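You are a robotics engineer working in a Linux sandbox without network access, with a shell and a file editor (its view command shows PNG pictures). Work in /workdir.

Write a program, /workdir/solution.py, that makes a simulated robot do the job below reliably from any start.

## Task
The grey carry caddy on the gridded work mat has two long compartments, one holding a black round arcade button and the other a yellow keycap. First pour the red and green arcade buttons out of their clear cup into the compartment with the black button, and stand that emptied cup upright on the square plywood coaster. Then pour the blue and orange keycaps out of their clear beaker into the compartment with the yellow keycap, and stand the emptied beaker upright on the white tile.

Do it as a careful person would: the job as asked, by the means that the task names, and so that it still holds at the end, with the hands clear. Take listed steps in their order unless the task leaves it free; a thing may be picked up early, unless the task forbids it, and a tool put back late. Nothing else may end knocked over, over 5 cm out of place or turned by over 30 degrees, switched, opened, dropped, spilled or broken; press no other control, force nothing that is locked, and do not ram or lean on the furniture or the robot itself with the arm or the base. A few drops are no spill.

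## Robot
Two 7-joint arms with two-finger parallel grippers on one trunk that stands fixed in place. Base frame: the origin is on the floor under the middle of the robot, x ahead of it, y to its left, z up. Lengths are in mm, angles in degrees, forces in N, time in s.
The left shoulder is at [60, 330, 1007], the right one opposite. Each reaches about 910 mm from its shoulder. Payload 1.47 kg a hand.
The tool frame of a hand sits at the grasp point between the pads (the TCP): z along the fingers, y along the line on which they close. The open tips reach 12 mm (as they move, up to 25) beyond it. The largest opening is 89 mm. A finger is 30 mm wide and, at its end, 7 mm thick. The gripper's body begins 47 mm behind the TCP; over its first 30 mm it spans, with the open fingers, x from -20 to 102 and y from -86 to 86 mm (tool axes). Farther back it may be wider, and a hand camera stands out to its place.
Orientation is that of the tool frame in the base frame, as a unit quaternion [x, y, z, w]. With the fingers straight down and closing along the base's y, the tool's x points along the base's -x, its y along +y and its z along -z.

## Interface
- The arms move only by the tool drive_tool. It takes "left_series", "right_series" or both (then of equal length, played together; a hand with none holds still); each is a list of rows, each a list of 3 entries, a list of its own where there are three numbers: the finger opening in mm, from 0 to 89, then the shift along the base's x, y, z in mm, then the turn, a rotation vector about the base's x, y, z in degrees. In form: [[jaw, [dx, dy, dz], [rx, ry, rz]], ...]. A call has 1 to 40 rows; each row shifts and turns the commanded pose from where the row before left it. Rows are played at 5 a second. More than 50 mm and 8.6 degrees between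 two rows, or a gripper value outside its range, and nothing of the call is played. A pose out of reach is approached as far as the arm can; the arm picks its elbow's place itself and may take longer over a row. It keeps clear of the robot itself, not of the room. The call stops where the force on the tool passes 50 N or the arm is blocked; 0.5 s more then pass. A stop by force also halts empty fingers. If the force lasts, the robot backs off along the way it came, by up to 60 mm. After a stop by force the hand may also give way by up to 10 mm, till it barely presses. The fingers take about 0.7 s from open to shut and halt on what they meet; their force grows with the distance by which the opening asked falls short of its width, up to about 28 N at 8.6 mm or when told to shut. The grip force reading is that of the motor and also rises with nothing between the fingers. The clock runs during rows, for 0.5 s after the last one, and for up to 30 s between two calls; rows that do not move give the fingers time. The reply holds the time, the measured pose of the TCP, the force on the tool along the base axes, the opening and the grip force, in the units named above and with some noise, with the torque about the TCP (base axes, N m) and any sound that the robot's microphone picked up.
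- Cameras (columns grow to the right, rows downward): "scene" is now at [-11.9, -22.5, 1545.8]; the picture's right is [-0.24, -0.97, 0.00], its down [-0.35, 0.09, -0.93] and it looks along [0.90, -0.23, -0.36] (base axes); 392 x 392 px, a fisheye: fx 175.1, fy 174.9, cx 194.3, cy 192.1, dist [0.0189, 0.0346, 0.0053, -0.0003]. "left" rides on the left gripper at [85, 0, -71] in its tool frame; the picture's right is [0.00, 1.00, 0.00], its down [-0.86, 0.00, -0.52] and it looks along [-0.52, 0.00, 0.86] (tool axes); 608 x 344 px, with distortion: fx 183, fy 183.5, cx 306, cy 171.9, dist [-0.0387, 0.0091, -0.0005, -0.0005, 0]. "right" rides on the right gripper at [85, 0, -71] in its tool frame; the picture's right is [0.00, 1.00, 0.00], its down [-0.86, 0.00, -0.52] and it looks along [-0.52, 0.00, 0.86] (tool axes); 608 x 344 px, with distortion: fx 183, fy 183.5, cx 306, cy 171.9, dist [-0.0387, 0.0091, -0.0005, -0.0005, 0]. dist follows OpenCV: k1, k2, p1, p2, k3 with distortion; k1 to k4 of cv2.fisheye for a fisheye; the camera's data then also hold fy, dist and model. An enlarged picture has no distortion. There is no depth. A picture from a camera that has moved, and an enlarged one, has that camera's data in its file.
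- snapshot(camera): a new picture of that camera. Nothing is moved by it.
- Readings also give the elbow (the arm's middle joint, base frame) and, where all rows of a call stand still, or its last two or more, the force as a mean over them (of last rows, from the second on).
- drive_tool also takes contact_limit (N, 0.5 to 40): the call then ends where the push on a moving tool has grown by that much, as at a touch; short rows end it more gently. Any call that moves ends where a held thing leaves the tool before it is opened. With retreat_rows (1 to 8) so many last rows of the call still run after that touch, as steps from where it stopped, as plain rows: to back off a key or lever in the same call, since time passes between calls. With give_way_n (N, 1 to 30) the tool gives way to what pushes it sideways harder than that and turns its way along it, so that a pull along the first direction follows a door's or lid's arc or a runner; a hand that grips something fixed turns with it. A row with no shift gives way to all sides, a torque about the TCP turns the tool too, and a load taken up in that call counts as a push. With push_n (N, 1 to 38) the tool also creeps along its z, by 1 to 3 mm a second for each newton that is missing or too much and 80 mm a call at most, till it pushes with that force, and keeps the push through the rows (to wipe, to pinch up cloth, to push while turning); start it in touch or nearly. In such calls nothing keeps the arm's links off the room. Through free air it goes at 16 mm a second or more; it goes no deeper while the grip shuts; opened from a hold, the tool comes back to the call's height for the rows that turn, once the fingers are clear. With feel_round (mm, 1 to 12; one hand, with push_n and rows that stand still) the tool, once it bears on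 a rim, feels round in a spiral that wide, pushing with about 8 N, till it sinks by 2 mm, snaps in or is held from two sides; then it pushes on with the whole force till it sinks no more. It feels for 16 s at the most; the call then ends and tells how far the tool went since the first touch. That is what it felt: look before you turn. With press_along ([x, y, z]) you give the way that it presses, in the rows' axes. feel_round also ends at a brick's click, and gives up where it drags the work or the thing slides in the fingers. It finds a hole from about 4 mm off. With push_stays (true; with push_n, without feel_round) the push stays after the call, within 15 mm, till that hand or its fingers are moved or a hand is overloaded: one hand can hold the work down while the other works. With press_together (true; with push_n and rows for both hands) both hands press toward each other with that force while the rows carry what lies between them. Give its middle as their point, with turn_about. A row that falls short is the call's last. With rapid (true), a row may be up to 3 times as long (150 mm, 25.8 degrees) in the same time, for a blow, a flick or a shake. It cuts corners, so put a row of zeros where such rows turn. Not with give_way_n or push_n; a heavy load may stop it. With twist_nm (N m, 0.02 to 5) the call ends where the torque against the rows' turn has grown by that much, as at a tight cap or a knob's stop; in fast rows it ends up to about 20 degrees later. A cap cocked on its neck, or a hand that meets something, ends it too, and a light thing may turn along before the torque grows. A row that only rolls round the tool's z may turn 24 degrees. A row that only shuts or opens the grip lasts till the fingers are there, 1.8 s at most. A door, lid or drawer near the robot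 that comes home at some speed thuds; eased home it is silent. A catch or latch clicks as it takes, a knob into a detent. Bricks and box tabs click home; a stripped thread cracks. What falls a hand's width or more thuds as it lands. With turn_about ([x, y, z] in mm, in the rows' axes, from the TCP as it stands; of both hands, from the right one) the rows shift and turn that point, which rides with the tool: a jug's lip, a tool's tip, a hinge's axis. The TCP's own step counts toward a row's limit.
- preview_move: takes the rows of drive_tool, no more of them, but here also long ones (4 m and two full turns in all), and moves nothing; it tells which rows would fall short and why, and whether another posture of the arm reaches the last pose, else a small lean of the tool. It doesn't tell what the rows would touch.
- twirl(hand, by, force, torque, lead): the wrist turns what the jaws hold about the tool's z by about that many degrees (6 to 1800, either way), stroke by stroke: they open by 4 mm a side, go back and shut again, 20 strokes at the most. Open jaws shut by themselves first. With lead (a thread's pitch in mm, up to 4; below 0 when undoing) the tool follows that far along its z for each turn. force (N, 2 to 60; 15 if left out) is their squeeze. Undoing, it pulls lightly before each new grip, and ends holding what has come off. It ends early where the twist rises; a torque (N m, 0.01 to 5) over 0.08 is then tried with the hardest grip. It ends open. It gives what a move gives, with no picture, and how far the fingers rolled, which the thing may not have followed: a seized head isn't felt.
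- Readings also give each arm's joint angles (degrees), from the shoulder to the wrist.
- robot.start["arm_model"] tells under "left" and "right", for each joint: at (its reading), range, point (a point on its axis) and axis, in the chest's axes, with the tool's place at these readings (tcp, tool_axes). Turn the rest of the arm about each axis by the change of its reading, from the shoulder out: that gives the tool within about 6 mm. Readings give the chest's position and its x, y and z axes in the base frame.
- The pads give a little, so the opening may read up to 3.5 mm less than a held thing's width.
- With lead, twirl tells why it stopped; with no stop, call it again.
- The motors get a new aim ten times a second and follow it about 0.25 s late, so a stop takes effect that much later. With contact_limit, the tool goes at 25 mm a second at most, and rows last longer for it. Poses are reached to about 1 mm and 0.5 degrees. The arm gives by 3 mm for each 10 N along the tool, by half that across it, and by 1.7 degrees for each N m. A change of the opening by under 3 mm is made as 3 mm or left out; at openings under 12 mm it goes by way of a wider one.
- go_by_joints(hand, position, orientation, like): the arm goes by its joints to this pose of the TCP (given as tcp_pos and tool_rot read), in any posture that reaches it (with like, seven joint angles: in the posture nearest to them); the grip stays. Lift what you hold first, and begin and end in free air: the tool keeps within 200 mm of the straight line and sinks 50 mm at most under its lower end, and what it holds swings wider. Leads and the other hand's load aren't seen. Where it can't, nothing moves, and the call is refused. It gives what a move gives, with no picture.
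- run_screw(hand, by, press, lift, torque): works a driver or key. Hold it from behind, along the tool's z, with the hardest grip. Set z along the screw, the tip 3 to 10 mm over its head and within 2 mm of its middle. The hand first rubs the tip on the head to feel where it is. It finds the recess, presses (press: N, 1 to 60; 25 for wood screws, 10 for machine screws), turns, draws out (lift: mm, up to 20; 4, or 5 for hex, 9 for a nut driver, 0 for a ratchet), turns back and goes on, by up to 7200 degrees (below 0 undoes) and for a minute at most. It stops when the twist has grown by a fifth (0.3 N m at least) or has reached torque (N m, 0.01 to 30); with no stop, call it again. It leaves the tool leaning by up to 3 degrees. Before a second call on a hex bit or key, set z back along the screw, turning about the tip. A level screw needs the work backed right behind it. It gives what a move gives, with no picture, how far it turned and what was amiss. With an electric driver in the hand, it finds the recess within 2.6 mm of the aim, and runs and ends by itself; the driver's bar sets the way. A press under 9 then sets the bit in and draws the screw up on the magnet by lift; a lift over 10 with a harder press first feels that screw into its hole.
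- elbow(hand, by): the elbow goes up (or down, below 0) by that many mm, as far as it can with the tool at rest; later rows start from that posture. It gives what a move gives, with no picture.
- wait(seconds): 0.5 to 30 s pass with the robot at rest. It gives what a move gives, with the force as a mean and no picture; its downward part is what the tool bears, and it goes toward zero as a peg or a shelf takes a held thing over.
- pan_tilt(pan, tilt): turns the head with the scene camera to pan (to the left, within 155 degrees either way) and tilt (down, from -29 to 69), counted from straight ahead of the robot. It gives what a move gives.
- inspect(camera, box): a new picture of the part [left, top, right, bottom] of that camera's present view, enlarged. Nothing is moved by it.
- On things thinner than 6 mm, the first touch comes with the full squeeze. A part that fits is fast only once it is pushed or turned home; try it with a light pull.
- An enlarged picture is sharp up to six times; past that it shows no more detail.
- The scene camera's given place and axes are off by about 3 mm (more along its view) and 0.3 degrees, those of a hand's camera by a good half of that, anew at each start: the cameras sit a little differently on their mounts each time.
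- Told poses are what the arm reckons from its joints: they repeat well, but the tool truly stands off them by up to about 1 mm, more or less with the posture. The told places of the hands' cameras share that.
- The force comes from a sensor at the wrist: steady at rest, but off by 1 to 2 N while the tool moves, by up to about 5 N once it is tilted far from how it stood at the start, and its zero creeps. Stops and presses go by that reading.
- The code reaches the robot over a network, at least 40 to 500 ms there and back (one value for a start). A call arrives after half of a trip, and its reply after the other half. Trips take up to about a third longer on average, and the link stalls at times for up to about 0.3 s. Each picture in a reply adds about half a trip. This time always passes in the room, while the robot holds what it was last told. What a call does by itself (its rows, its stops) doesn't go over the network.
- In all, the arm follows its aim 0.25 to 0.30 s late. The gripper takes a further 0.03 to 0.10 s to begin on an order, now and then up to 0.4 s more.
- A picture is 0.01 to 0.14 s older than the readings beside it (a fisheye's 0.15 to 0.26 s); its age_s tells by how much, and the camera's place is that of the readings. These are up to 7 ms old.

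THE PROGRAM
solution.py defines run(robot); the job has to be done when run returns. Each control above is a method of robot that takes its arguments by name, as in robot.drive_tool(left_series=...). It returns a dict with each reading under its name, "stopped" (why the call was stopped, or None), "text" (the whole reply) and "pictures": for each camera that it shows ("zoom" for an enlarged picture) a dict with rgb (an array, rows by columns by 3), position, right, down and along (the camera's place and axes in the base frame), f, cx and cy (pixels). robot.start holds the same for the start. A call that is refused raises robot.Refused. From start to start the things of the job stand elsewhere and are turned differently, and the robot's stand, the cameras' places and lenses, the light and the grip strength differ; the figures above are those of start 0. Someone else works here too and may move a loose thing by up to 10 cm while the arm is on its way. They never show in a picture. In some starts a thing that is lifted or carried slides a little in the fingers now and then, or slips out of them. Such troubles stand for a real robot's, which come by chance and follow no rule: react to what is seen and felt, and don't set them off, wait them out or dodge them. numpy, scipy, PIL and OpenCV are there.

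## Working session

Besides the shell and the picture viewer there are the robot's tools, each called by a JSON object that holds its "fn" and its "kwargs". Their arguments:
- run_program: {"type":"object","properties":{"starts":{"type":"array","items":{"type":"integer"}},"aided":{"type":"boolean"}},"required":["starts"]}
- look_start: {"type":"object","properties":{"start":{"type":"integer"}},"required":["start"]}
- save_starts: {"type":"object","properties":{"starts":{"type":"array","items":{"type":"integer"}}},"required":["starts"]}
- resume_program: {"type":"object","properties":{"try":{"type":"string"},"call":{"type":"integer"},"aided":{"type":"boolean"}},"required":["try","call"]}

Start 0 reads:
time_s: 0.0
left_tcp_pos: [298.6, 117.3, 1316.9]
left_tool_rot: [0.003, 1.0, 0.002, 0.0]
left_wrist_force: [0.0, 0.0, 0.0]
left_torque: [0.0, 0.0, 0.0]
left_opening: 88.8
left_finger_force: 0.0
left_joint angles: [37.9, -8.8, 3.1, 63.9, 0.5, 125.0, -139.1]
left_elbow: [63.9, 322.9, 1305.0]
right_tcp_pos: [293.3, -127.3, 1320.5]
right_tool_rot: [0.0, 1.0, 0.002, 0.0]
right_wrist_force: [0.0, 0.0, 0.0]
right_torque: [0.0, 0.0, 0.0]
right_opening: 88.8
right_finger_force: 0.0
right_joint angles: [39.4, -10.2, 1.1, 64.5, 0.4, 125.5, -139.3]
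right_elbow: [58.9, -329.2, 1304.9]
chest position: [-0.1, 0.1, 1006.9]
chest axes: [[1.0, -0.0002, 0.0], [0.0002, 1.0, 0.0], [0.0, 0.0, 1.0]]
head pan, tilt: [-14.0, 21.2]
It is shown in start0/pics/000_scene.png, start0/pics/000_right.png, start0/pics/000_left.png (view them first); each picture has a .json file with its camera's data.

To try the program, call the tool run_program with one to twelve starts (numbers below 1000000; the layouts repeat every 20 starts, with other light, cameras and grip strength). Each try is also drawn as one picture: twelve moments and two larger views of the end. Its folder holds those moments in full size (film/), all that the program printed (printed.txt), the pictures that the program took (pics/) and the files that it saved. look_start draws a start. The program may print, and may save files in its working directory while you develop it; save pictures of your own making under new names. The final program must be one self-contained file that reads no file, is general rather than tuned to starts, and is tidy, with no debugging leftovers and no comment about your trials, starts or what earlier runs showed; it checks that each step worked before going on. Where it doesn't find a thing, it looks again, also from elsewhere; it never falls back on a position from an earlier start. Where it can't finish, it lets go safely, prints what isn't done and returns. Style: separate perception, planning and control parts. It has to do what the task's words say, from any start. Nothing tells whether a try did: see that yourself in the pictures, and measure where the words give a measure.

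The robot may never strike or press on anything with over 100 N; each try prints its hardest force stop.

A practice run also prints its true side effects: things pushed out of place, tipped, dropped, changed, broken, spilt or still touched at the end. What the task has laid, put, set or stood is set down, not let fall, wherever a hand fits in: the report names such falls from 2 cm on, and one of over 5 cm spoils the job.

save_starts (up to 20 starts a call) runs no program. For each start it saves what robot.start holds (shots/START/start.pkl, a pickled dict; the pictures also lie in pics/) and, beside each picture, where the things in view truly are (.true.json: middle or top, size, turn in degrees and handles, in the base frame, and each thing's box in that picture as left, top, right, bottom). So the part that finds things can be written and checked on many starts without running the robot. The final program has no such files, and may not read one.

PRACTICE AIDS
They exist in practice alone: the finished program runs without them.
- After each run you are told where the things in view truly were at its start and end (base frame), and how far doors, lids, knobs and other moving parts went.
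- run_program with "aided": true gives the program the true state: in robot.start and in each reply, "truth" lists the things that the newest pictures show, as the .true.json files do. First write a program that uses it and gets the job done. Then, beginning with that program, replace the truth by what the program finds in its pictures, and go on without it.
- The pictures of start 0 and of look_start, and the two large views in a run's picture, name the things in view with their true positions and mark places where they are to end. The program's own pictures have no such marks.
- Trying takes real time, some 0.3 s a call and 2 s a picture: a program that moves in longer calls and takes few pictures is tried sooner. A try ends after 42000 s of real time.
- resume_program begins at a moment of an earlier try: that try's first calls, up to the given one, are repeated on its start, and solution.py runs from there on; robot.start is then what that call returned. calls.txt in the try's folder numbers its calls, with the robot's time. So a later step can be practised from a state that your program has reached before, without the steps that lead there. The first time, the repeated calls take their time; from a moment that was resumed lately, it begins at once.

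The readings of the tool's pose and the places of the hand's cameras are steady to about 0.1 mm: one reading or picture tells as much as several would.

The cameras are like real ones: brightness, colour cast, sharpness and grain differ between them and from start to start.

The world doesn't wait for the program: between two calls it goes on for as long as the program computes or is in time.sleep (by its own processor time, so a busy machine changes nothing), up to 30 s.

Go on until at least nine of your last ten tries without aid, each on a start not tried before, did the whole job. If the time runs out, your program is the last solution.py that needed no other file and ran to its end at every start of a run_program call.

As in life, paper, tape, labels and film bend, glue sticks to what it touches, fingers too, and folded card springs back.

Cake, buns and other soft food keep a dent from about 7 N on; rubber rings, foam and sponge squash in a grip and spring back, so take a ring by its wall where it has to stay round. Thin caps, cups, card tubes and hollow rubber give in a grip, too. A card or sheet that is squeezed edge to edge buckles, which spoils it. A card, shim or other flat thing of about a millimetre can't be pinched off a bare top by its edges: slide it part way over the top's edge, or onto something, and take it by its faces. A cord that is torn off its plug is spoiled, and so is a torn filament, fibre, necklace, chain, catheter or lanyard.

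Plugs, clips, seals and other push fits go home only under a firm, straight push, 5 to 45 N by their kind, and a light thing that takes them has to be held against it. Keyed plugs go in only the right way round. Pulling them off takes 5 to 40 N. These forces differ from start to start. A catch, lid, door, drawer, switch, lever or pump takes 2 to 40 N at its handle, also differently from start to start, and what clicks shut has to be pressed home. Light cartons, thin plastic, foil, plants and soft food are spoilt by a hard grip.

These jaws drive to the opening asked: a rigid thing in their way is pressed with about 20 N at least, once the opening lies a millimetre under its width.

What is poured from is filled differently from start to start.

```bash
cd /workdir; ls -laR . | head -50; cat start0/pics/*.json; nproc; free -g; python3 -c "import numpy, scipy, cv2, PIL, sys; print(sys.version, numpy.__version__, scipy.__version__, cv2.__version__, PIL.__version__)"; pip list 2>/dev/null
```

```text
.:
total 16
drwxr-xr-x  4 agent agent 4096 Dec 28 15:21 .
drwxr-xr-x 22 root  root  4096 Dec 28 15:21 ..
drwxr-xr-x  2 agent agent 4096 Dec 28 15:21 pics
drwxr-xr-x  3 agent agent 4096 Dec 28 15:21 start0

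./pics:
total 8
drwxr-xr-x 2 agent agent 4096 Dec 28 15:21 .
drwxr-xr-x 4 agent agent 4096 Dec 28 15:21 ..

./start0:
total 12
drwxr-xr-x 3 agent agent 4096 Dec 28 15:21 .
drwxr-xr-x 4 agent agent 4096 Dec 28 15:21 ..
drwxr-xr-x 2 agent agent 4096 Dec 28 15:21 pics

./start0/pics:
total 816
drwxr-xr-x 2 agent agent   4096 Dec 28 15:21 .
drwxr-xr-x 3 agent agent   4096 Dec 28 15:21 ..
-rw-r--r-- 1 agent agent    272 Jan  1  1970 000_left.json
-rw-r--r-- 1 agent agent 306092 Jan  1  1970 000_left.png
-rw-r--r-- 1 agent agent    273 Jan  1  1970 000_right.json
-rw-r--r-- 1 agent agent 297364 Jan  1  1970 000_right.png
-rw-r--r-- 1 agent agent    273 Jan  1  1970 000_scene.json
-rw-r--r-- 1 agent agent 206000 Jan  1  1970 000_scene.png
{"position": [213.8, 117.9, 1387.7], "right": [0.004, 1.0, 0.0035], "down": [0.8561, -0.0052, 0.5167], "along": [0.5168, 0.0009, -0.8561], "f": 183.0, "cx": 306.0, "cy": 171.9, "fy": 183.5, "dist": [-0.0387, 0.0091, -0.0005, -0.0005, 0], "model": "radial", "age_s": 0.084}{"position": [209.0, -127.9, 1391.6], "right": [-0.0007, 1.0, 0.0037], "down": [0.8556, -0.0014, 0.5177], "along": [0.5177, 0.0035, -0.8556], "f": 183.0, "cx": 306.0, "cy": 171.9, "fy": 183.5, "dist": [-0.0387, 0.0091, -0.0005, -0.0005, 0], "model": "radial", "age_s": 0.1}{"position": [-11.9, -22.5, 1545.8], "right": [-0.2425, -0.9702, 0.0], "down": [-0.3506, 0.0876, -0.9324], "along": [0.9046, -0.2261, -0.3614], "f": 175.1, "cx": 194.3, "cy": 192.1, "fy": 174.9, "dist": [0.0189, 0.0346, 0.0053, -0.0003], "model": "fisheye", "age_s": 0.168}2
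               total        used        free      shared  buff/cache   available
Mem:               3           0           3           0           0           3
Swap:              0           0           0
3.13.15 (main, Aug  5 2026, 12:25:43) [GCC 15.3.0] 2.3.5 1.16.1 4.12.0 12.3.0
```

View /workdir/start0/pics/000_scene.png

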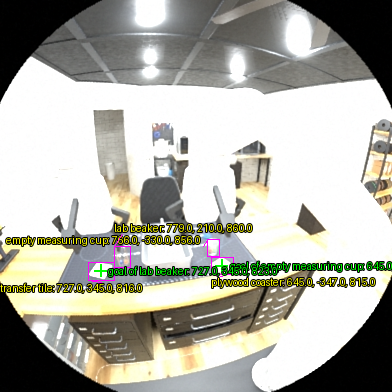

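View /workdir/start0/pics/000_right.png

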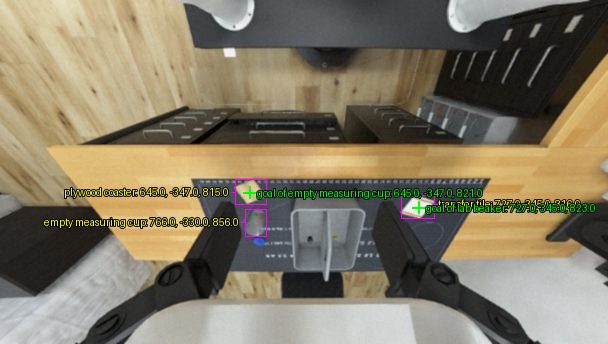

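View /workdir/start0/pics/000_left.png

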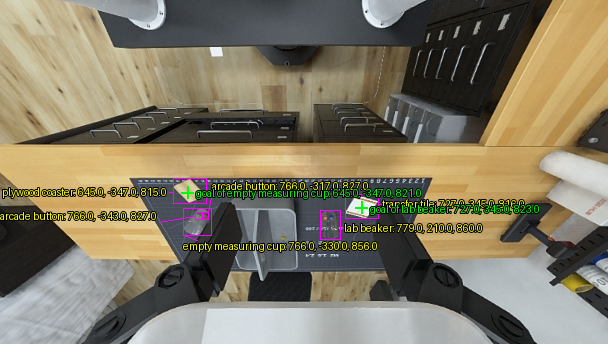

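{"fn": "save_starts", "kwargs": {"starts": [0,1,2,3,4,5,6,7,8,9,10,11,12,13,14,15,16,17,18,19]}}

```text
shots/0: start.pkl, pics/000_scene.true.json, pics/000_right.true.json, pics/000_left.true.json
shots/1: start.pkl, pics/000_scene.true.json, pics/000_right.true.json, pics/000_left.true.json
shots/2: start.pkl, pics/000_scene.true.json, pics/000_right.true.json, pics/000_left.true.json
shots/3: start.pkl, pics/000_scene.true.json, pics/000_right.true.json, pics/000_left.true.json
shots/4: start.pkl, pics/000_scene.true.json, pics/000_right.true.json, pics/000_left.true.json
shots/5: start.pkl, pics/000_scene.true.json, pics/000_right.true.json, pics/000_left.true.json
shots/6: start.pkl, pics/000_scene.true.json, pics/000_right.true.json, pics/000_left.true.json
shots/7: start.pkl, pics/000_scene.true.json, pics/000_right.true.json, pics/000_left.true.json
shots/8: start.pkl, pics/000_scene.true.json, pics/000_right.true.json, pics/000_left.true.json
shots/9: start.pkl, pics/000_scene.true.json, pics/000_right.true.json, pics/000_left.true.json
shots/10: start.pkl, pics/000_scene.true.json, pics/000_right.true.json, pics/000_left.true.json
shots/11: start.pkl, pics/000_scene.true.json, pics/000_right.true.json, pics/000_left.true.json
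shots/12: start.pkl, pics/000_scene.true.json, pics/000_right.true.json, pics/000_left.true.json
shots/13: start.pkl, pics/000_scene.true.json, pics/000_right.true.json, pics/000_left.true.json
shots/14: start.pkl, pics/000_scene.true.json, pics/000_right.true.json, pics/000_left.true.json
shots/15: start.pkl, pics/000_scene.true.json, pics/000_right.true.json, pics/000_left.true.json
shots/16: start.pkl, pics/000_scene.true.json, pics/000_right.true.json, pics/000_left.true.json
shots/17: start.pkl, pics/000_scene.true.json, pics/000_right.true.json, pics/000_left.true.json
shots/18: start.pkl, pics/000_scene.true.json, pics/000_right.true.json, pics/000_left.true.json
shots/19: start.pkl, pics/000_scene.true.json, pics/000_right.true.json, pics/000_left.true.json
```

```bash
cd /workdir; ls shots/0 shots/0/pics; cat shots/0/pics/*.true.json; python3 -c "
import pickle, numpy as np
d=pickle.load(open('shots/0/start.pkl','rb'))
def show(d,ind=0):
    for k,v in d.items():
        if isinstance(v,dict):
            print(' '*ind+k); show(v,ind+2)
        elif isinstance(v,np.ndarray): print(' '*ind+k, v.shape, v.dtype, v if v.size<10 else '')
        else: print(' '*ind+k, v)
show(d)
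"
```

```text
shots/0:
pics
start.pkl

shots/0/pics:
000_left.json
000_left.png
000_left.true.json
000_right.json
000_right.png
000_right.true.json
000_scene.json
000_scene.png
000_scene.true.json
{"time_s": 0.0, "things": [{"name": "empty measuring cup", "centre": [766.0, -330.0, 856.0], "size": [76.0, 74.0, 85.0], "yaw": -90.0, "tilt": 0, "foot_top_z": [813.0, 898.0], "box": [183, 208, 211, 235]}, {"name": "caddy", "top": [811.0, -109.0, 817.0], "size": [316.0, 99.0], "yaw": 0.0}, {"name": "arcade button", "centre": [766.0, -317.0, 827.0], "size": [22.0, 22.0, 20.0], "yaw": -90.0, "tilt": 0, "foot_top_z": [817.0, 837.0], "box": [201, 212, 208, 219]}, {"name": "arcade button", "centre": [766.0, -343.0, 827.0], "size": [22.0, 22.0, 20.0], "yaw": -90.0, "tilt": 0, "foot_top_z": [817.0, 837.0], "box": [195, 212, 202, 219]}, {"name": "plywood coaster", "centre": [645.0, -347.0, 815.0], "size": [90.0, 90.0, 5.0], "yaw": -156.0, "tilt": 0, "foot_top_z": [813.0, 818.0], "box": [173, 178, 206, 203]}, {"name": "lab beaker", "centre": [779.0, 210.0, 860.0], "size": [75.0, 71.0, 95.0], "yaw": 0.0, "tilt": 0, "foot_top_z": [813.0, 908.0], "box": [320, 210, 340, 239]}, {"name": "caddy", "top": [811.0, 8.0, 817.0], "size": [316.0, 99.0], "yaw": 0.0}, {"name": "transfer tile", "centre": [727.0, 345.0, 816.0], "size": [100.0, 100.0, 7.0], "yaw": 161.0, "tilt": 0, "foot_top_z": [813.0, 820.0], "box": [345, 194, 378, 218]}]}{"time_s": 0.0, "things": [{"name": "empty measuring cup", "centre": [766.0, -330.0, 856.0], "size": [76.0, 74.0, 85.0], "yaw": -90.0, "tilt": 0, "foot_top_z": [813.0, 898.0], "box": [245, 209, 266, 236]}, {"name": "caddy", "top": [811.0, -109.0, 817.0], "size": [316.0, 99.0], "yaw": 0.0}, {"name": "arcade button", "centre": [766.0, -317.0, 827.0], "size": [22.0, 22.0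, 20.0], "yaw": -90.0, "tilt": 0, "foot_top_z": [817.0, 837.0]}, {"name": "arcade button", "centre": [766.0, -343.0, 827.0], "size": [22.0, 22.0, 20.0], "yaw": -90.0, "tilt": 0, "foot_top_z": [817.0, 837.0]}, {"name": "plywood coaster", "centre": [645.0, -347.0, 815.0], "size": [90.0, 90.0, 5.0], "yaw": -156.0, "tilt": 0, "foot_top_z": [813.0, 818.0], "box": [235, 179, 266, 204]}, {"name": "lab beaker", "centre": [779.0, 210.0, 860.0], "size": [75.0, 71.0, 95.0], "yaw": 0.0, "tilt": 0, "foot_top_z": [813.0, 908.0]}, {"name": "caddy", "top": [811.0, 8.0, 817.0], "size": [316.0, 99.0], "yaw": 0.0}, {"name": "transfer tile", "centre": [727.0, 345.0, 816.0], "size": [100.0, 100.0, 7.0], "yaw": 161.0, "tilt": 0, "foot_top_z": [813.0, 820.0], "box": [401, 195, 434, 218]}]}{"time_s": 0.0, "things": [{"name": "empty measuring cup", "centre": [766.0, -330.0, 856.0], "size": [76.0, 74.0, 85.0], "yaw": -90.0, "tilt": 0, "foot_top_z": [813.0, 898.0], "box": [207, 239, 219, 256]}, {"name": "caddy", "top": [811.0, -109.0, 817.0], "size": [316.0, 99.0], "yaw": 0.0}, {"name": "arcade button", "centre": [766.0, -317.0, 827.0], "size": [22.0, 22.0, 20.0], "yaw": -90.0, "tilt": 0, "foot_top_z": [817.0, 837.0]}, {"name": "arcade button", "centre": [766.0, -343.0, 827.0], "size": [22.0, 22.0, 20.0], "yaw": -90.0, "tilt": 0, "foot_top_z": [817.0, 837.0]}, {"name": "plywood coaster", "centre": [645.0, -347.0, 815.0], "size": [90.0, 90.0, 5.0], "yaw": -156.0, "tilt": 0, "foot_top_z": [813.0, 818.0], "box": [211, 257, 233, 274]}, {"name": "lab beaker", "centre": [779.0, 210.0, 860.0], "size": [75.0, 71.0, 95.0], "yaw": 0.0, "tilt": 0, "foot_top_z": [813.0, 908.0], "box": [114, 246, 130, 267]}, {"name": "caddy", "top": [811.0, 8.0, 817.0], "size": [316.0, 99.0], "yaw": 0.0}, {"name": "transfer tile",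 "centre": [727.0, 345.0, 816.0], "size": [100.0, 100.0, 7.0], "yaw": 161.0, "tilt": 0, "foot_top_z": [813.0, 820.0], "box": [88, 262, 114, 280]}]}stopped None
text time_s: 0.0
left_tcp_pos: [298.6, 117.3, 1316.9]
left_tool_rot: [0.003, 1.0, 0.002, 0.0]
left_wrist_force: [0.0, 0.0, 0.0]
left_torque: [0.0, 0.0, 0.0]
left_opening: 88.8
left_finger_force: 0.0
left_joint angles: [37.9, -8.8, 3.1, 63.9, 0.5, 125.0, -139.1]
left_elbow: [63.9, 322.9, 1305.0]
right_tcp_pos: [293.3, -127.3, 1320.5]
right_tool_rot: [0.0, 1.0, 0.002, 0.0]
right_wrist_force: [0.0, 0.0, 0.0]
right_torque: [0.0, 0.0, 0.0]
right_opening: 88.8
right_finger_force: 0.0
right_joint angles: [39.4, -10.2, 1.1, 64.5, 0.4, 125.5, -139.3]
right_elbow: [58.9, -329.2, 1304.9]
chest position: [-0.1, 0.1, 1006.9]
chest axes: [[1.0, -0.0002, 0.0], [0.0002, 1.0, 0.0], [0.0, 0.0, 1.0]]
head pan, tilt: [-14.0, 21.2]
time_s 0.0
left_tcp_pos [298.6, 117.3, 1316.9]
left_tool_rot [0.003, 1.0, 0.002, 0.0]
left_wrist_force [0.0, 0.0, 0.0]
left_torque [0.0, 0.0, 0.0]
left_opening 88.8
left_finger_force 0.0
left_joint angles [37.9, -8.8, 3.1, 63.9, 0.5, 125.0, -139.1]
left_elbow [63.9, 322.9, 1305.0]
right_tcp_pos [293.3, -127.3, 1320.5]
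right_tool_rot [0.0, 1.0, 0.002, 0.0]
right_wrist_force [0.0, 0.0, 0.0]
right_torque [0.0, 0.0, 0.0]
right_opening 88.8
right_finger_force 0.0
right_joint angles [39.4, -10.2, 1.1, 64.5, 0.4, 125.5, -139.3]
right_elbow [58.9, -329.2, 1304.9]
chest position [-0.1, 0.1, 1006.9]
chest axes [[1.0, -0.0002, 0.0], [0.0002, 1.0, 0.0], [0.0, 0.0, 1.0]]
head pan, tilt [-14.0, 21.2]
pictures
  scene
    position (3,) float64 [ -11.9  -22.5 1545.8]
    right (3,) float64 [-0.2425 -0.9702  0.    ]
    down (3,) float64 [-0.3506  0.0876 -0.9324]
    along (3,) float64 [ 0.9046 -0.2261 -0.3614]
    f 175.1
    cx 194.3
    cy 192.1
    fy 174.9
    dist (4,) float64 [ 0.0189  0.0346  0.0053 -0.0003]
    model fisheye
    age_s 0.168
    rgb (392, 392, 3) uint8 
  right
    position (3,) float64 [ 209.  -127.9 1391.6]
    right (3,) float64 [-7.0e-04  1.0e+00  3.7e-03]
    down (3,) float64 [ 0.8556 -0.0014  0.5177]
    along (3,) float64 [ 0.5177  0.0035 -0.8556]
    f 183.0
    cx 306.0
    cy 171.9
    fy 183.5
    dist (5,) float64 [-0.0387  0.0091 -0.0005 -0.0005  0.    ]
    model radial
    age_s 0.1
    rgb (344, 608, 3) uint8 
  left
    position (3,) float64 [ 213.8  117.9 1387.7]
    right (3,) float64 [0.004  1.     0.0035]
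    down (3,) float64 [ 0.8561 -0.0052  0.5167]
    along (3,) float64 [ 0.5168  0.0009 -0.8561]
    f 183.0
    cx 306.0
    cy 171.9
    fy 183.5
    dist (5,) float64 [-0.0387  0.0091 -0.0005 -0.0005  0.    ]
    model radial
    age_s 0.084
    rgb (344, 608, 3) uint8 
arm_model
  left
    at [37.88, -8.75, 3.06, 63.88, 0.46, 125.0, -139.08]
    range [[-175.0, 175.0], [-116.0, 118.0], [-175.0, 175.0], [-3.0, 181.0], [-175.0, 175.0], [-95.0, 178.0], [-175.0, 175.0]]
    point [[60.0, 330.0, 0.0], [60.0, 330.0, 0.0], [24.8, 357.4, 289.6], [64.0, 323.4, 297.6], [241.5, 166.8, 556.9], [241.5, 166.8, 556.9], [298.7, 117.0, 459.8]]
    axis [[0.0, 0.0, -1.0], [0.614, 0.7893, 0.0], [0.1201, -0.0934, -0.9884], [0.6547, 0.7558, 0.0081], [-0.6171, 0.5407, -0.5716], [0.6582, 0.7528, 0.0015], [0.0008, -0.0027, 1.0]]
    slides [False, False, False, False, False, False, False]
    tcp [298.5, 117.4, 310.0]
    tool_axes [[-1.0, 0.0044, 0.0008], [0.0044, 1.0, 0.0027], [-0.0008, 0.0027, -1.0]]
  right
    at [39.41, -10.21, 1.09, 64.54, 0.39, 125.54, -139.31]
    range [[-175.0, 175.0], [-116.0, 118.0], [-175.0, 175.0], [-3.0, 181.0], [-175.0, 175.0], [-95.0, 178.0], [-175.0, 175.0]]
    point [[60.0, -330.0, 0.0], [60.0, -330.0, 0.0], [19.9, -363.0, 288.4], [59.1, -329.4, 297.7], [235.8, -177.4, 560.4], [235.8, -177.4, 560.4], [293.5, -127.6, 463.5]]
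    axis [[0.0, 0.0, 1.0], [-0.6349, 0.7726, 0.0], [-0.137, -0.1126, 0.9842], [-0.6493, 0.7606, -0.0034], [0.6166, 0.5289, 0.5832], [-0.6523, 0.758, 0.0021], [0.0004, 0.0031, -1.0]]
    slides [False, False, False, False, False, False, False]
    tcp [293.5, -127.1, 313.7]
    tool_axes [[-1.0, -0.0003, -0.0004], [-0.0003, 1.0, 0.0031], [0.0004, 0.0031, -1.0]]
```

```bash
cd /workdir; python3 -c "
import json,glob,pickle
for s in range(20):
    th={}
    seen=[]
    for c in ['left','right','scene']:
        for t in json.load(open(f'shots/{s}/pics/000_{c}.true.json'))['things']:
            t.pop('box',None)
            if t not in seen: seen.append(t)
    d=pickle.load(open(f'shots/{s}/start.pkl','rb'))
    print('==',s,d['left_tcp_pos'],d['right_tcp_pos'],d['chest position'],d['head pan, tilt'],d['pictures']['left']['f'],d['pictures']['right']['f'],d['pictures']['scene']['f'])
    for t in sorted(seen,key=lambda t:t['name']):
        print('   ',t['name'],t.get('centre',t.get('top')),t['size'],t['yaw'],t.get('foot_top_z',''))
"
mkdir -p view; python3 -c "
from PIL import Image
for k in range(2):
    W=Image.new('RGB',(608*3,344*4))
    for i in range(10):
        s=k*10+i
        W.paste(Image.open(f'shots/{s}/pics/000_right.png'),(608*(i%3),344*(i//3)))
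    W.save(f'view/m{k}.png')
"
```

```text
== 0 [298.6, 117.3, 1316.9] [293.3, -127.3, 1320.5] [-0.1, 0.1, 1006.9] [-14.0, 21.2] 183.0 183.0 175.1
    arcade button [766.0, -317.0, 827.0] [22.0, 22.0, 20.0] -90.0 [817.0, 837.0]
    arcade button [766.0, -343.0, 827.0] [22.0, 22.0, 20.0] -90.0 [817.0, 837.0]
    caddy [811.0, -109.0, 817.0] [316.0, 99.0] 0.0 
    caddy [811.0, 8.0, 817.0] [316.0, 99.0] 0.0 
    empty measuring cup [766.0, -330.0, 856.0] [76.0, 74.0, 85.0] -90.0 [813.0, 898.0]
    lab beaker [779.0, 210.0, 860.0] [75.0, 71.0, 95.0] 0.0 [813.0, 908.0]
    plywood coaster [645.0, -347.0, 815.0] [90.0, 90.0, 5.0] -156.0 [813.0, 818.0]
    transfer tile [727.0, 345.0, 816.0] [100.0, 100.0, 7.0] 161.0 [813.0, 820.0]
== 1 [310.2, 82.2, 1285.2] [292.9, -129.1, 1285.1] [0.0, 0.1, 1007.0] [15.8, 58.2] 183.0 183.0 175.1
    arcade button [617.0, -317.0, 827.0] [22.0, 22.0, 20.0] -90.0 [817.0, 837.0]
    arcade button [617.0, -343.0, 827.0] [22.0, 22.0, 20.0] -90.0 [817.0, 837.0]
    caddy [662.0, -109.0, 817.0] [316.0, 99.0] 0.0 
    caddy [662.0, 8.0, 817.0] [316.0, 99.0] 0.0 
    empty measuring cup [617.0, -330.0, 856.0] [76.0, 74.0, 85.0] -90.0 [813.0, 898.0]
    lab beaker [630.0, 210.0, 860.0] [75.0, 71.0, 95.0] 0.0 [813.0, 908.0]
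    plywood coaster [582.0, -444.0, 815.0] [90.0, 90.0, 5.0] 79.0 [813.0, 818.0]
    transfer tile [521.0, 352.0, 816.0] [100.0, 100.0, 7.0] 137.0 [813.0, 820.0]
== 2 [388.6, 47.6, 1285.3] [237.5, -214.4, 1333.9] [-0.1, -0.2, 1007.1] [-24.4, 31.2] 183.0 183.0 175.1
    arcade button [655.0, -456.0, 827.0] [22.0, 22.0, 20.0] -90.0 [817.0, 837.0]
    arcade button [655.0, -482.0, 827.0] [22.0, 22.0, 20.0] -90.0 [817.0, 837.0]
    caddy [700.0, -248.0, 817.0] [316.0, 99.0] 0.0 
    caddy [700.0, -131.0, 817.0] [316.0, 99.0] 0.0 
    empty measuring cup [655.0, -469.0, 856.0] [76.0, 74.0, 85.0] -90.0 [813.0, 898.0]
    lab beaker [668.0, 71.0, 860.0] [75.0, 71.0, 95.0] 0.0 [813.0, 908.0]
    plywood coaster [520.0, -633.0, 815.0] [90.0, 90.0, 5.0] -49.0 [813.0, 818.0]
    transfer tile [529.0, 51.0, 816.0] [100.0, 100.0, 7.0] -98.0 [813.0, 820.0]
== 3 [286.0, 144.4, 1285.4] [300.5, -108.6, 1285.0] [-0.0, -0.2, 1007.1] [-8.1, 26.5] 183.0 183.0 175.1
    arcade button [653.0, -217.0, 827.0] [22.0, 22.0, 20.0] -90.0 [817.0, 837.0]
    arcade button [653.0, -243.0, 827.0] [22.0, 22.0, 20.0] -90.0 [817.0, 837.0]
    caddy [698.0, -9.0, 817.0] [316.0, 99.0] 0.0 
    caddy [698.0, 108.0, 817.0] [316.0, 99.0] 0.0 
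    empty measuring cup [653.0, -230.0, 856.0] [76.0, 74.0, 85.0] -90.0 [813.0, 898.0]
    lab beaker [666.0, 310.0, 860.0] [75.0, 71.0, 95.0] 0.0 [813.0, 908.0]
    plywood coaster [531.0, -299.0, 815.0] [90.0, 90.0, 5.0] -72.0 [813.0, 818.0]
    transfer tile [588.0, 446.0, 816.0] [100.0, 100.0, 7.0] 132.0 [813.0, 820.0]
== 4 [276.8, 161.8, 1285.5] [297.1, -118.6, 1285.0] [-0.1, 0.1, 1007.0] [-4.0, 57.3] 183.0 183.0 175.1
    arcade button [655.0, -195.0, 827.0] [22.0, 22.0, 20.0] -90.0 [817.0, 837.0]
    arcade button [655.0, -221.0, 827.0] [22.0, 22.0, 20.0] -90.0 [817.0, 837.0]
    caddy [700.0, 13.0, 817.0] [316.0, 99.0] 0.0 
    caddy [700.0, 130.0, 817.0] [316.0, 99.0] 0.0 
    empty measuring cup [655.0, -208.0, 856.0] [76.0, 74.0, 85.0] -90.0 [813.0, 898.0]
    lab beaker [668.0, 332.0, 860.0] [75.0, 71.0, 95.0] 0.0 [813.0, 908.0]
    plywood coaster [625.0, -366.0, 815.0] [90.0, 90.0, 5.0] -109.0 [813.0, 818.0]
    transfer tile [639.0, 482.0, 816.0] [100.0, 100.0, 7.0] 151.0 [813.0, 820.0]
== 5 [290.2, 136.1, 1284.9] [303.6, -102.8, 1285.0] [0.2, -0.1, 1006.9] [-13.3, 42.2] 183.0 183.0 175.1
    arcade button [575.0, -267.0, 827.0] [22.0, 22.0, 20.0] -90.0 [817.0, 837.0]
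    arcade button [575.0, -293.0, 827.0] [22.0, 22.0, 20.0] -90.0 [817.0, 837.0]
    caddy [620.0, -59.0, 817.0] [316.0, 99.0] 0.0 
    caddy [620.0, 58.0, 817.0] [316.0, 99.0] 0.0 
    empty measuring cup [575.0, -280.0, 856.0] [76.0, 74.0, 85.0] -90.0 [813.0, 898.0]
    lab beaker [588.0, 260.0, 860.0] [75.0, 71.0, 95.0] 0.0 [813.0, 908.0]
    plywood coaster [450.0, -276.0, 815.0] [90.0, 90.0, 5.0] -75.0 [813.0, 818.0]
    transfer tile [518.0, 381.0, 816.0] [100.0, 100.0, 7.0] -120.0 [813.0, 820.0]
== 6 [300.9, 109.6, 1285.5] [285.9, -145.4, 1285.2] [0.0, -0.1, 1007.1] [-9.4, 41.9] 183.0 183.0 175.1
    arcade button [575.0, -267.0, 827.0] [22.0, 22.0, 20.0] -90.0 [817.0, 837.0]
    arcade button [575.0, -293.0, 827.0] [22.0, 22.0, 20.0] -90.0 [817.0, 837.0]
    caddy [620.0, -59.0, 817.0] [316.0, 99.0] 0.0 
    caddy [620.0, 58.0, 817.0] [316.0, 99.0] 0.0 
    empty measuring cup [575.0, -280.0, 856.0] [76.0, 74.0, 85.0] -90.0 [813.0, 898.0]
    lab beaker [588.0, 260.0, 860.0] [75.0, 71.0, 95.0] 0.0 [813.0, 908.0]
    plywood coaster [444.0, -316.0, 815.0] [90.0, 90.0, 5.0] -170.0 [813.0, 818.0]
    transfer tile [448.0, 249.0, 816.0] [100.0, 100.0, 7.0] -168.0 [813.0, 820.0]
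== 7 [389.0, 42.8, 1284.7] [270.0, -172.9, 1308.5] [0.0, 0.2, 1007.1] [7.8, 37.4] 183.0 183.0 175.1
    arcade button [655.0, -391.0, 827.0] [22.0, 22.0, 20.0] -90.0 [817.0, 837.0]
    arcade button [655.0, -417.0, 827.0] [22.0, 22.0, 20.0] -90.0 [817.0, 837.0]
    caddy [700.0, -183.0, 817.0] [316.0, 99.0] 0.0 
    caddy [700.0, -66.0, 817.0] [316.0, 99.0] 0.0 
    empty measuring cup [655.0, -404.0, 856.0] [76.0, 74.0, 85.0] -90.0 [813.0, 898.0]
    lab beaker [668.0, 136.0, 860.0] [75.0, 71.0, 95.0] 0.0 [813.0, 908.0]
    plywood coaster [681.0, -511.0, 815.0] [90.0, 90.0, 5.0] 0.0 [813.0, 818.0]
    transfer tile [539.0, 174.0, 816.0] [100.0, 100.0, 7.0] 79.0 [813.0, 820.0]
== 8 [284.9, 145.6, 1284.9] [313.4, -70.0, 1285.2] [-0.0, 0.1, 1006.9] [11.4, 45.7] 183.0 183.0 175.1
    arcade button [655.0, -212.0, 827.0] [22.0, 22.0, 20.0] -90.0 [817.0, 837.0]
    arcade button [655.0, -238.0, 827.0] [22.0, 22.0, 20.0] -90.0 [817.0, 837.0]
    caddy [700.0, -4.0, 817.0] [316.0, 99.0] 0.0 
    caddy [700.0, 113.0, 817.0] [316.0, 99.0] 0.0 
    empty measuring cup [655.0, -225.0, 856.0] [76.0, 74.0, 85.0] -90.0 [813.0, 898.0]
    lab beaker [668.0, 315.0, 860.0] [75.0, 71.0, 95.0] 0.0 [813.0, 908.0]
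    plywood coaster [550.0, -178.0, 815.0] [90.0, 90.0, 5.0] -91.0 [813.0, 818.0]
    transfer tile [550.0, 462.0, 816.0] [100.0, 100.0, 7.0] -55.0 [813.0, 820.0]
== 9 [300.2, 112.2, 1284.5] [285.4, -146.2, 1284.7] [0.1, 0.1, 1006.9] [-23.7, 40.8] 183.0 183.0 175.1
    arcade button [705.0, -263.0, 827.0] [22.0, 22.0, 20.0] -90.0 [817.0, 837.0]
    arcade button [705.0, -289.0, 827.0] [22.0, 22.0, 20.0] -90.0 [817.0, 837.0]
    caddy [750.0, -55.0, 817.0] [316.0, 99.0] 0.0 
    caddy [750.0, 62.0, 817.0] [316.0, 99.0] 0.0 
    empty measuring cup [705.0, -276.0, 856.0] [76.0, 74.0, 85.0] -90.0 [813.0, 898.0]
    lab beaker [718.0, 264.0, 860.0] [75.0, 71.0, 95.0] 0.0 [813.0, 908.0]
    plywood coaster [576.0, -388.0, 815.0] [90.0, 90.0, 5.0] 160.0 [813.0, 818.0]
    transfer tile [570.0, 273.0, 816.0] [100.0, 100.0, 7.0] 1.0 [813.0, 820.0]
== 10 [313.4, 69.0, 1285.0] [289.6, -136.9, 1285.0] [0.1, -0.0, 1007.0] [-20.5, 59.0] 183.0 183.0 175.1
    arcade button [655.0, -334.0, 827.0] [22.0, 22.0, 20.0] -90.0 [817.0, 837.0]
    arcade button [655.0, -360.0, 827.0] [22.0, 22.0, 20.0] -90.0 [817.0, 837.0]
    caddy [700.0, -126.0, 817.0] [316.0, 99.0] 0.0 
    caddy [700.0, -9.0, 817.0] [316.0, 99.0] 0.0 
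    empty measuring cup [655.0, -347.0, 856.0] [76.0, 74.0, 85.0] -90.0 [813.0, 898.0]
    lab beaker [668.0, 193.0, 860.0] [75.0, 71.0, 95.0] 0.0 [813.0, 908.0]
    plywood coaster [521.0, -449.0, 815.0] [90.0, 90.0, 5.0] 30.0 [813.0, 818.0]
    transfer tile [569.0, 356.0, 816.0] [100.0, 100.0, 7.0] 5.0 [813.0, 820.0]
== 11 [389.1, 40.8, 1284.9] [310.3, -238.8, 1284.8] [0.1, 0.1, 1007.0] [6.1, 16.6] 183.0 183.0 175.1
    arcade button [705.0, -446.0, 827.0] [22.0, 22.0, 20.0] -90.0 [817.0, 837.0]
    arcade button [705.0, -472.0, 827.0] [22.0, 22.0, 20.0] -90.0 [817.0, 837.0]
    caddy [750.0, -238.0, 817.0] [316.0, 99.0] 0.0 
    caddy [750.0, -121.0, 817.0] [316.0, 99.0] 0.0 
    empty measuring cup [705.0, -459.0, 856.0] [76.0, 74.0, 85.0] -90.0 [813.0, 898.0]
    lab beaker [718.0, 81.0, 860.0] [75.0, 71.0, 95.0] 0.0 [813.0, 908.0]
    plywood coaster [595.0, -553.0, 815.0] [90.0, 90.0, 5.0] -116.0 [813.0, 818.0]
    transfer tile [698.0, 243.0, 816.0] [100.0, 100.0, 7.0] 67.0 [813.0, 820.0]
== 12 [306.6, 91.7, 1285.2] [282.3, -152.5, 1284.9] [-0.0, -0.0, 1007.1] [11.9, 24.7] 183.0 183.0 175.1
    arcade button [655.0, -317.0, 827.0] [22.0, 22.0, 20.0] -90.0 [817.0, 837.0]
    arcade button [655.0, -343.0, 827.0] [22.0, 22.0, 20.0] -90.0 [817.0, 837.0]
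    caddy [700.0, -109.0, 817.0] [316.0, 99.0] 0.0 
    caddy [700.0, 8.0, 817.0] [316.0, 99.0] 0.0 
    empty measuring cup [655.0, -330.0, 856.0] [76.0, 74.0, 85.0] -90.0 [813.0, 898.0]
    lab beaker [668.0, 210.0, 860.0] [75.0, 71.0, 95.0] 0.0 [813.0, 908.0]
    plywood coaster [693.0, -452.0, 815.0] [90.0, 90.0, 5.0] -33.0 [813.0, 818.0]
    transfer tile [684.0, 343.0, 816.0] [100.0, 100.0, 7.0] -34.0 [813.0, 820.0]
== 13 [286.7, 143.0, 1310.2] [300.8, -108.5, 1285.5] [0.1, -0.1, 1007.0] [-5.4, 43.0] 183.0 183.0 175.1
    arcade button [697.0, -267.0, 827.0] [22.0, 22.0, 20.0] -90.0 [817.0, 837.0]
    arcade button [697.0, -293.0, 827.0] [22.0, 22.0, 20.0] -90.0 [817.0, 837.0]
    caddy [742.0, -59.0, 817.0] [316.0, 99.0] 0.0 
    caddy [742.0, 58.0, 817.0] [316.0, 99.0] 0.0 
    empty measuring cup [697.0, -280.0, 856.0] [76.0, 74.0, 85.0] -90.0 [813.0, 898.0]
    lab beaker [710.0, 260.0, 860.0] [75.0, 71.0, 95.0] 0.0 [813.0, 908.0]
    plywood coaster [563.0, -426.0, 815.0] [90.0, 90.0, 5.0] 16.0 [813.0, 818.0]
    transfer tile [725.0, 455.0, 816.0] [100.0, 100.0, 7.0] 38.0 [813.0, 820.0]
== 14 [316.1, 55.8, 1284.7] [295.7, -256.3, 1284.9] [0.0, 0.0, 1007.1] [-9.1, 40.9] 183.0 183.0 175.1
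    arcade button [655.0, -450.0, 827.0] [22.0, 22.0, 20.0] -90.0 [817.0, 837.0]
    arcade button [655.0, -476.0, 827.0] [22.0, 22.0, 20.0] -90.0 [817.0, 837.0]
    caddy [700.0, -242.0, 817.0] [316.0, 99.0] 0.0 
    caddy [700.0, -125.0, 817.0] [316.0, 99.0] 0.0 
    empty measuring cup [655.0, -463.0, 856.0] [76.0, 74.0, 85.0] -90.0 [813.0, 898.0]
    lab beaker [668.0, 77.0, 860.0] [75.0, 71.0, 95.0] 0.0 [813.0, 908.0]
    plywood coaster [528.0, -465.0, 815.0] [90.0, 90.0, 5.0] 158.0 [813.0, 818.0]
    transfer tile [565.0, 153.0, 816.0] [100.0, 100.0, 7.0] 91.0 [813.0, 820.0]
== 15 [297.4, 118.5, 1284.9] [323.7, -221.1, 1285.3] [0.1, -0.0, 1007.0] [-22.2, 47.9] 183.0 183.0 175.1
    arcade button [584.0, -317.0, 827.0] [22.0, 22.0, 20.0] -90.0 [817.0, 837.0]
    arcade button [584.0, -343.0, 827.0] [22.0, 22.0, 20.0] -90.0 [817.0, 837.0]
    caddy [629.0, -109.0, 817.0] [316.0, 99.0] 0.0 
    caddy [629.0, 8.0, 817.0] [316.0, 99.0] 0.0 
    empty measuring cup [584.0, -330.0, 856.0] [76.0, 74.0, 85.0] -90.0 [813.0, 898.0]
    lab beaker [597.0, 210.0, 860.0] [75.0, 71.0, 95.0] 0.0 [813.0, 908.0]
    plywood coaster [629.0, -435.0, 815.0] [90.0, 90.0, 5.0] -89.0 [813.0, 818.0]
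    transfer tile [445.0, 253.0, 816.0] [100.0, 100.0, 7.0] -81.0 [813.0, 820.0]
== 16 [310.4, 79.5, 1284.8] [288.5, -138.7, 1284.9] [-0.1, -0.1, 1007.1] [-22.8, 28.2] 183.0 183.0 175.1
    arcade button [655.0, -352.0, 827.0] [22.0, 22.0, 20.0] -90.0 [817.0, 837.0]
    arcade button [655.0, -378.0, 827.0] [22.0, 22.0, 20.0] -90.0 [817.0, 837.0]
    caddy [700.0, -144.0, 817.0] [316.0, 99.0] 0.0 
    caddy [700.0, -27.0, 817.0] [316.0, 99.0] 0.0 
    empty measuring cup [655.0, -365.0, 856.0] [76.0, 74.0, 85.0] -90.0 [813.0, 898.0]
    lab beaker [668.0, 175.0, 860.0] [75.0, 71.0, 95.0] 0.0 [813.0, 908.0]
    plywood coaster [521.0, -323.0, 815.0] [90.0, 90.0, 5.0] -153.0 [813.0, 818.0]
    transfer tile [531.0, 208.0, 816.0] [100.0, 100.0, 7.0] -55.0 [813.0, 820.0]
== 17 [311.3, 77.2, 1284.9] [243.2, -208.6, 1317.7] [0.1, -0.1, 1007.0] [-6.5, 38.3] 183.0 183.0 175.1
    arcade button [655.0, -408.0, 827.0] [22.0, 22.0, 20.0] -90.0 [817.0, 837.0]
    arcade button [655.0, -434.0, 827.0] [22.0, 22.0, 20.0] -90.0 [817.0, 837.0]
    caddy [700.0, -200.0, 817.0] [316.0, 99.0] 0.0 
    caddy [700.0, -83.0, 817.0] [316.0, 99.0] 0.0 
    empty measuring cup [655.0, -421.0, 856.0] [76.0, 74.0, 85.0] -90.0 [813.0, 898.0]
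    lab beaker [668.0, 119.0, 860.0] [75.0, 71.0, 95.0] 0.0 [813.0, 908.0]
    plywood coaster [536.0, -429.0, 815.0] [90.0, 90.0, 5.0] 154.0 [813.0, 818.0]
    transfer tile [540.0, 192.0, 816.0] [100.0, 100.0, 7.0] 66.0 [813.0, 820.0]
== 18 [286.9, 141.1, 1285.2] [306.8, -92.4, 1308.4] [0.1, -0.1, 1006.9] [26.6, 41.4] 183.0 183.0 175.1
    caddy [700.0, 39.0, 817.0] [316.0, 99.0] 0.0 
    caddy [700.0, 156.0, 817.0] [316.0, 99.0] 0.0 
    empty measuring cup [655.0, -183.0, 856.0] [76.0, 74.0, 85.0] -90.0 [813.0, 898.0]
    lab beaker [668.0, 357.0, 860.0] [75.0, 71.0, 95.0] 0.0 [813.0, 908.0]
    plywood coaster [515.0, -253.0, 815.0] [90.0, 90.0, 5.0] -98.0 [813.0, 818.0]
    transfer tile [693.0, 490.0, 816.0] [100.0, 100.0, 7.0] -110.0 [813.0, 820.0]
== 19 [316.9, 49.9, 1284.7] [244.4, -207.1, 1332.8] [0.0, -0.0, 1007.1] [-4.4, 42.2] 183.0 183.0 175.1
    arcade button [605.0, -386.0, 827.0] [22.0, 22.0, 20.0] -90.0 [817.0, 837.0]
    arcade button [605.0, -412.0, 827.0] [22.0, 22.0, 20.0] -90.0 [817.0, 837.0]
    caddy [650.0, -178.0, 817.0] [316.0, 99.0] 0.0 
    caddy [650.0, -61.0, 817.0] [316.0, 99.0] 0.0 
    empty measuring cup [605.0, -399.0, 856.0] [76.0, 74.0, 85.0] -90.0 [813.0, 898.0]
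    lab beaker [618.0, 141.0, 860.0] [75.0, 71.0, 95.0] 0.0 [813.0, 908.0]
    plywood coaster [530.0, -543.0, 815.0] [90.0, 90.0, 5.0] 17.0 [813.0, 818.0]
    transfer tile [539.0, 282.0, 816.0] [100.0, 100.0, 7.0] 97.0 [813.0, 820.0]
```

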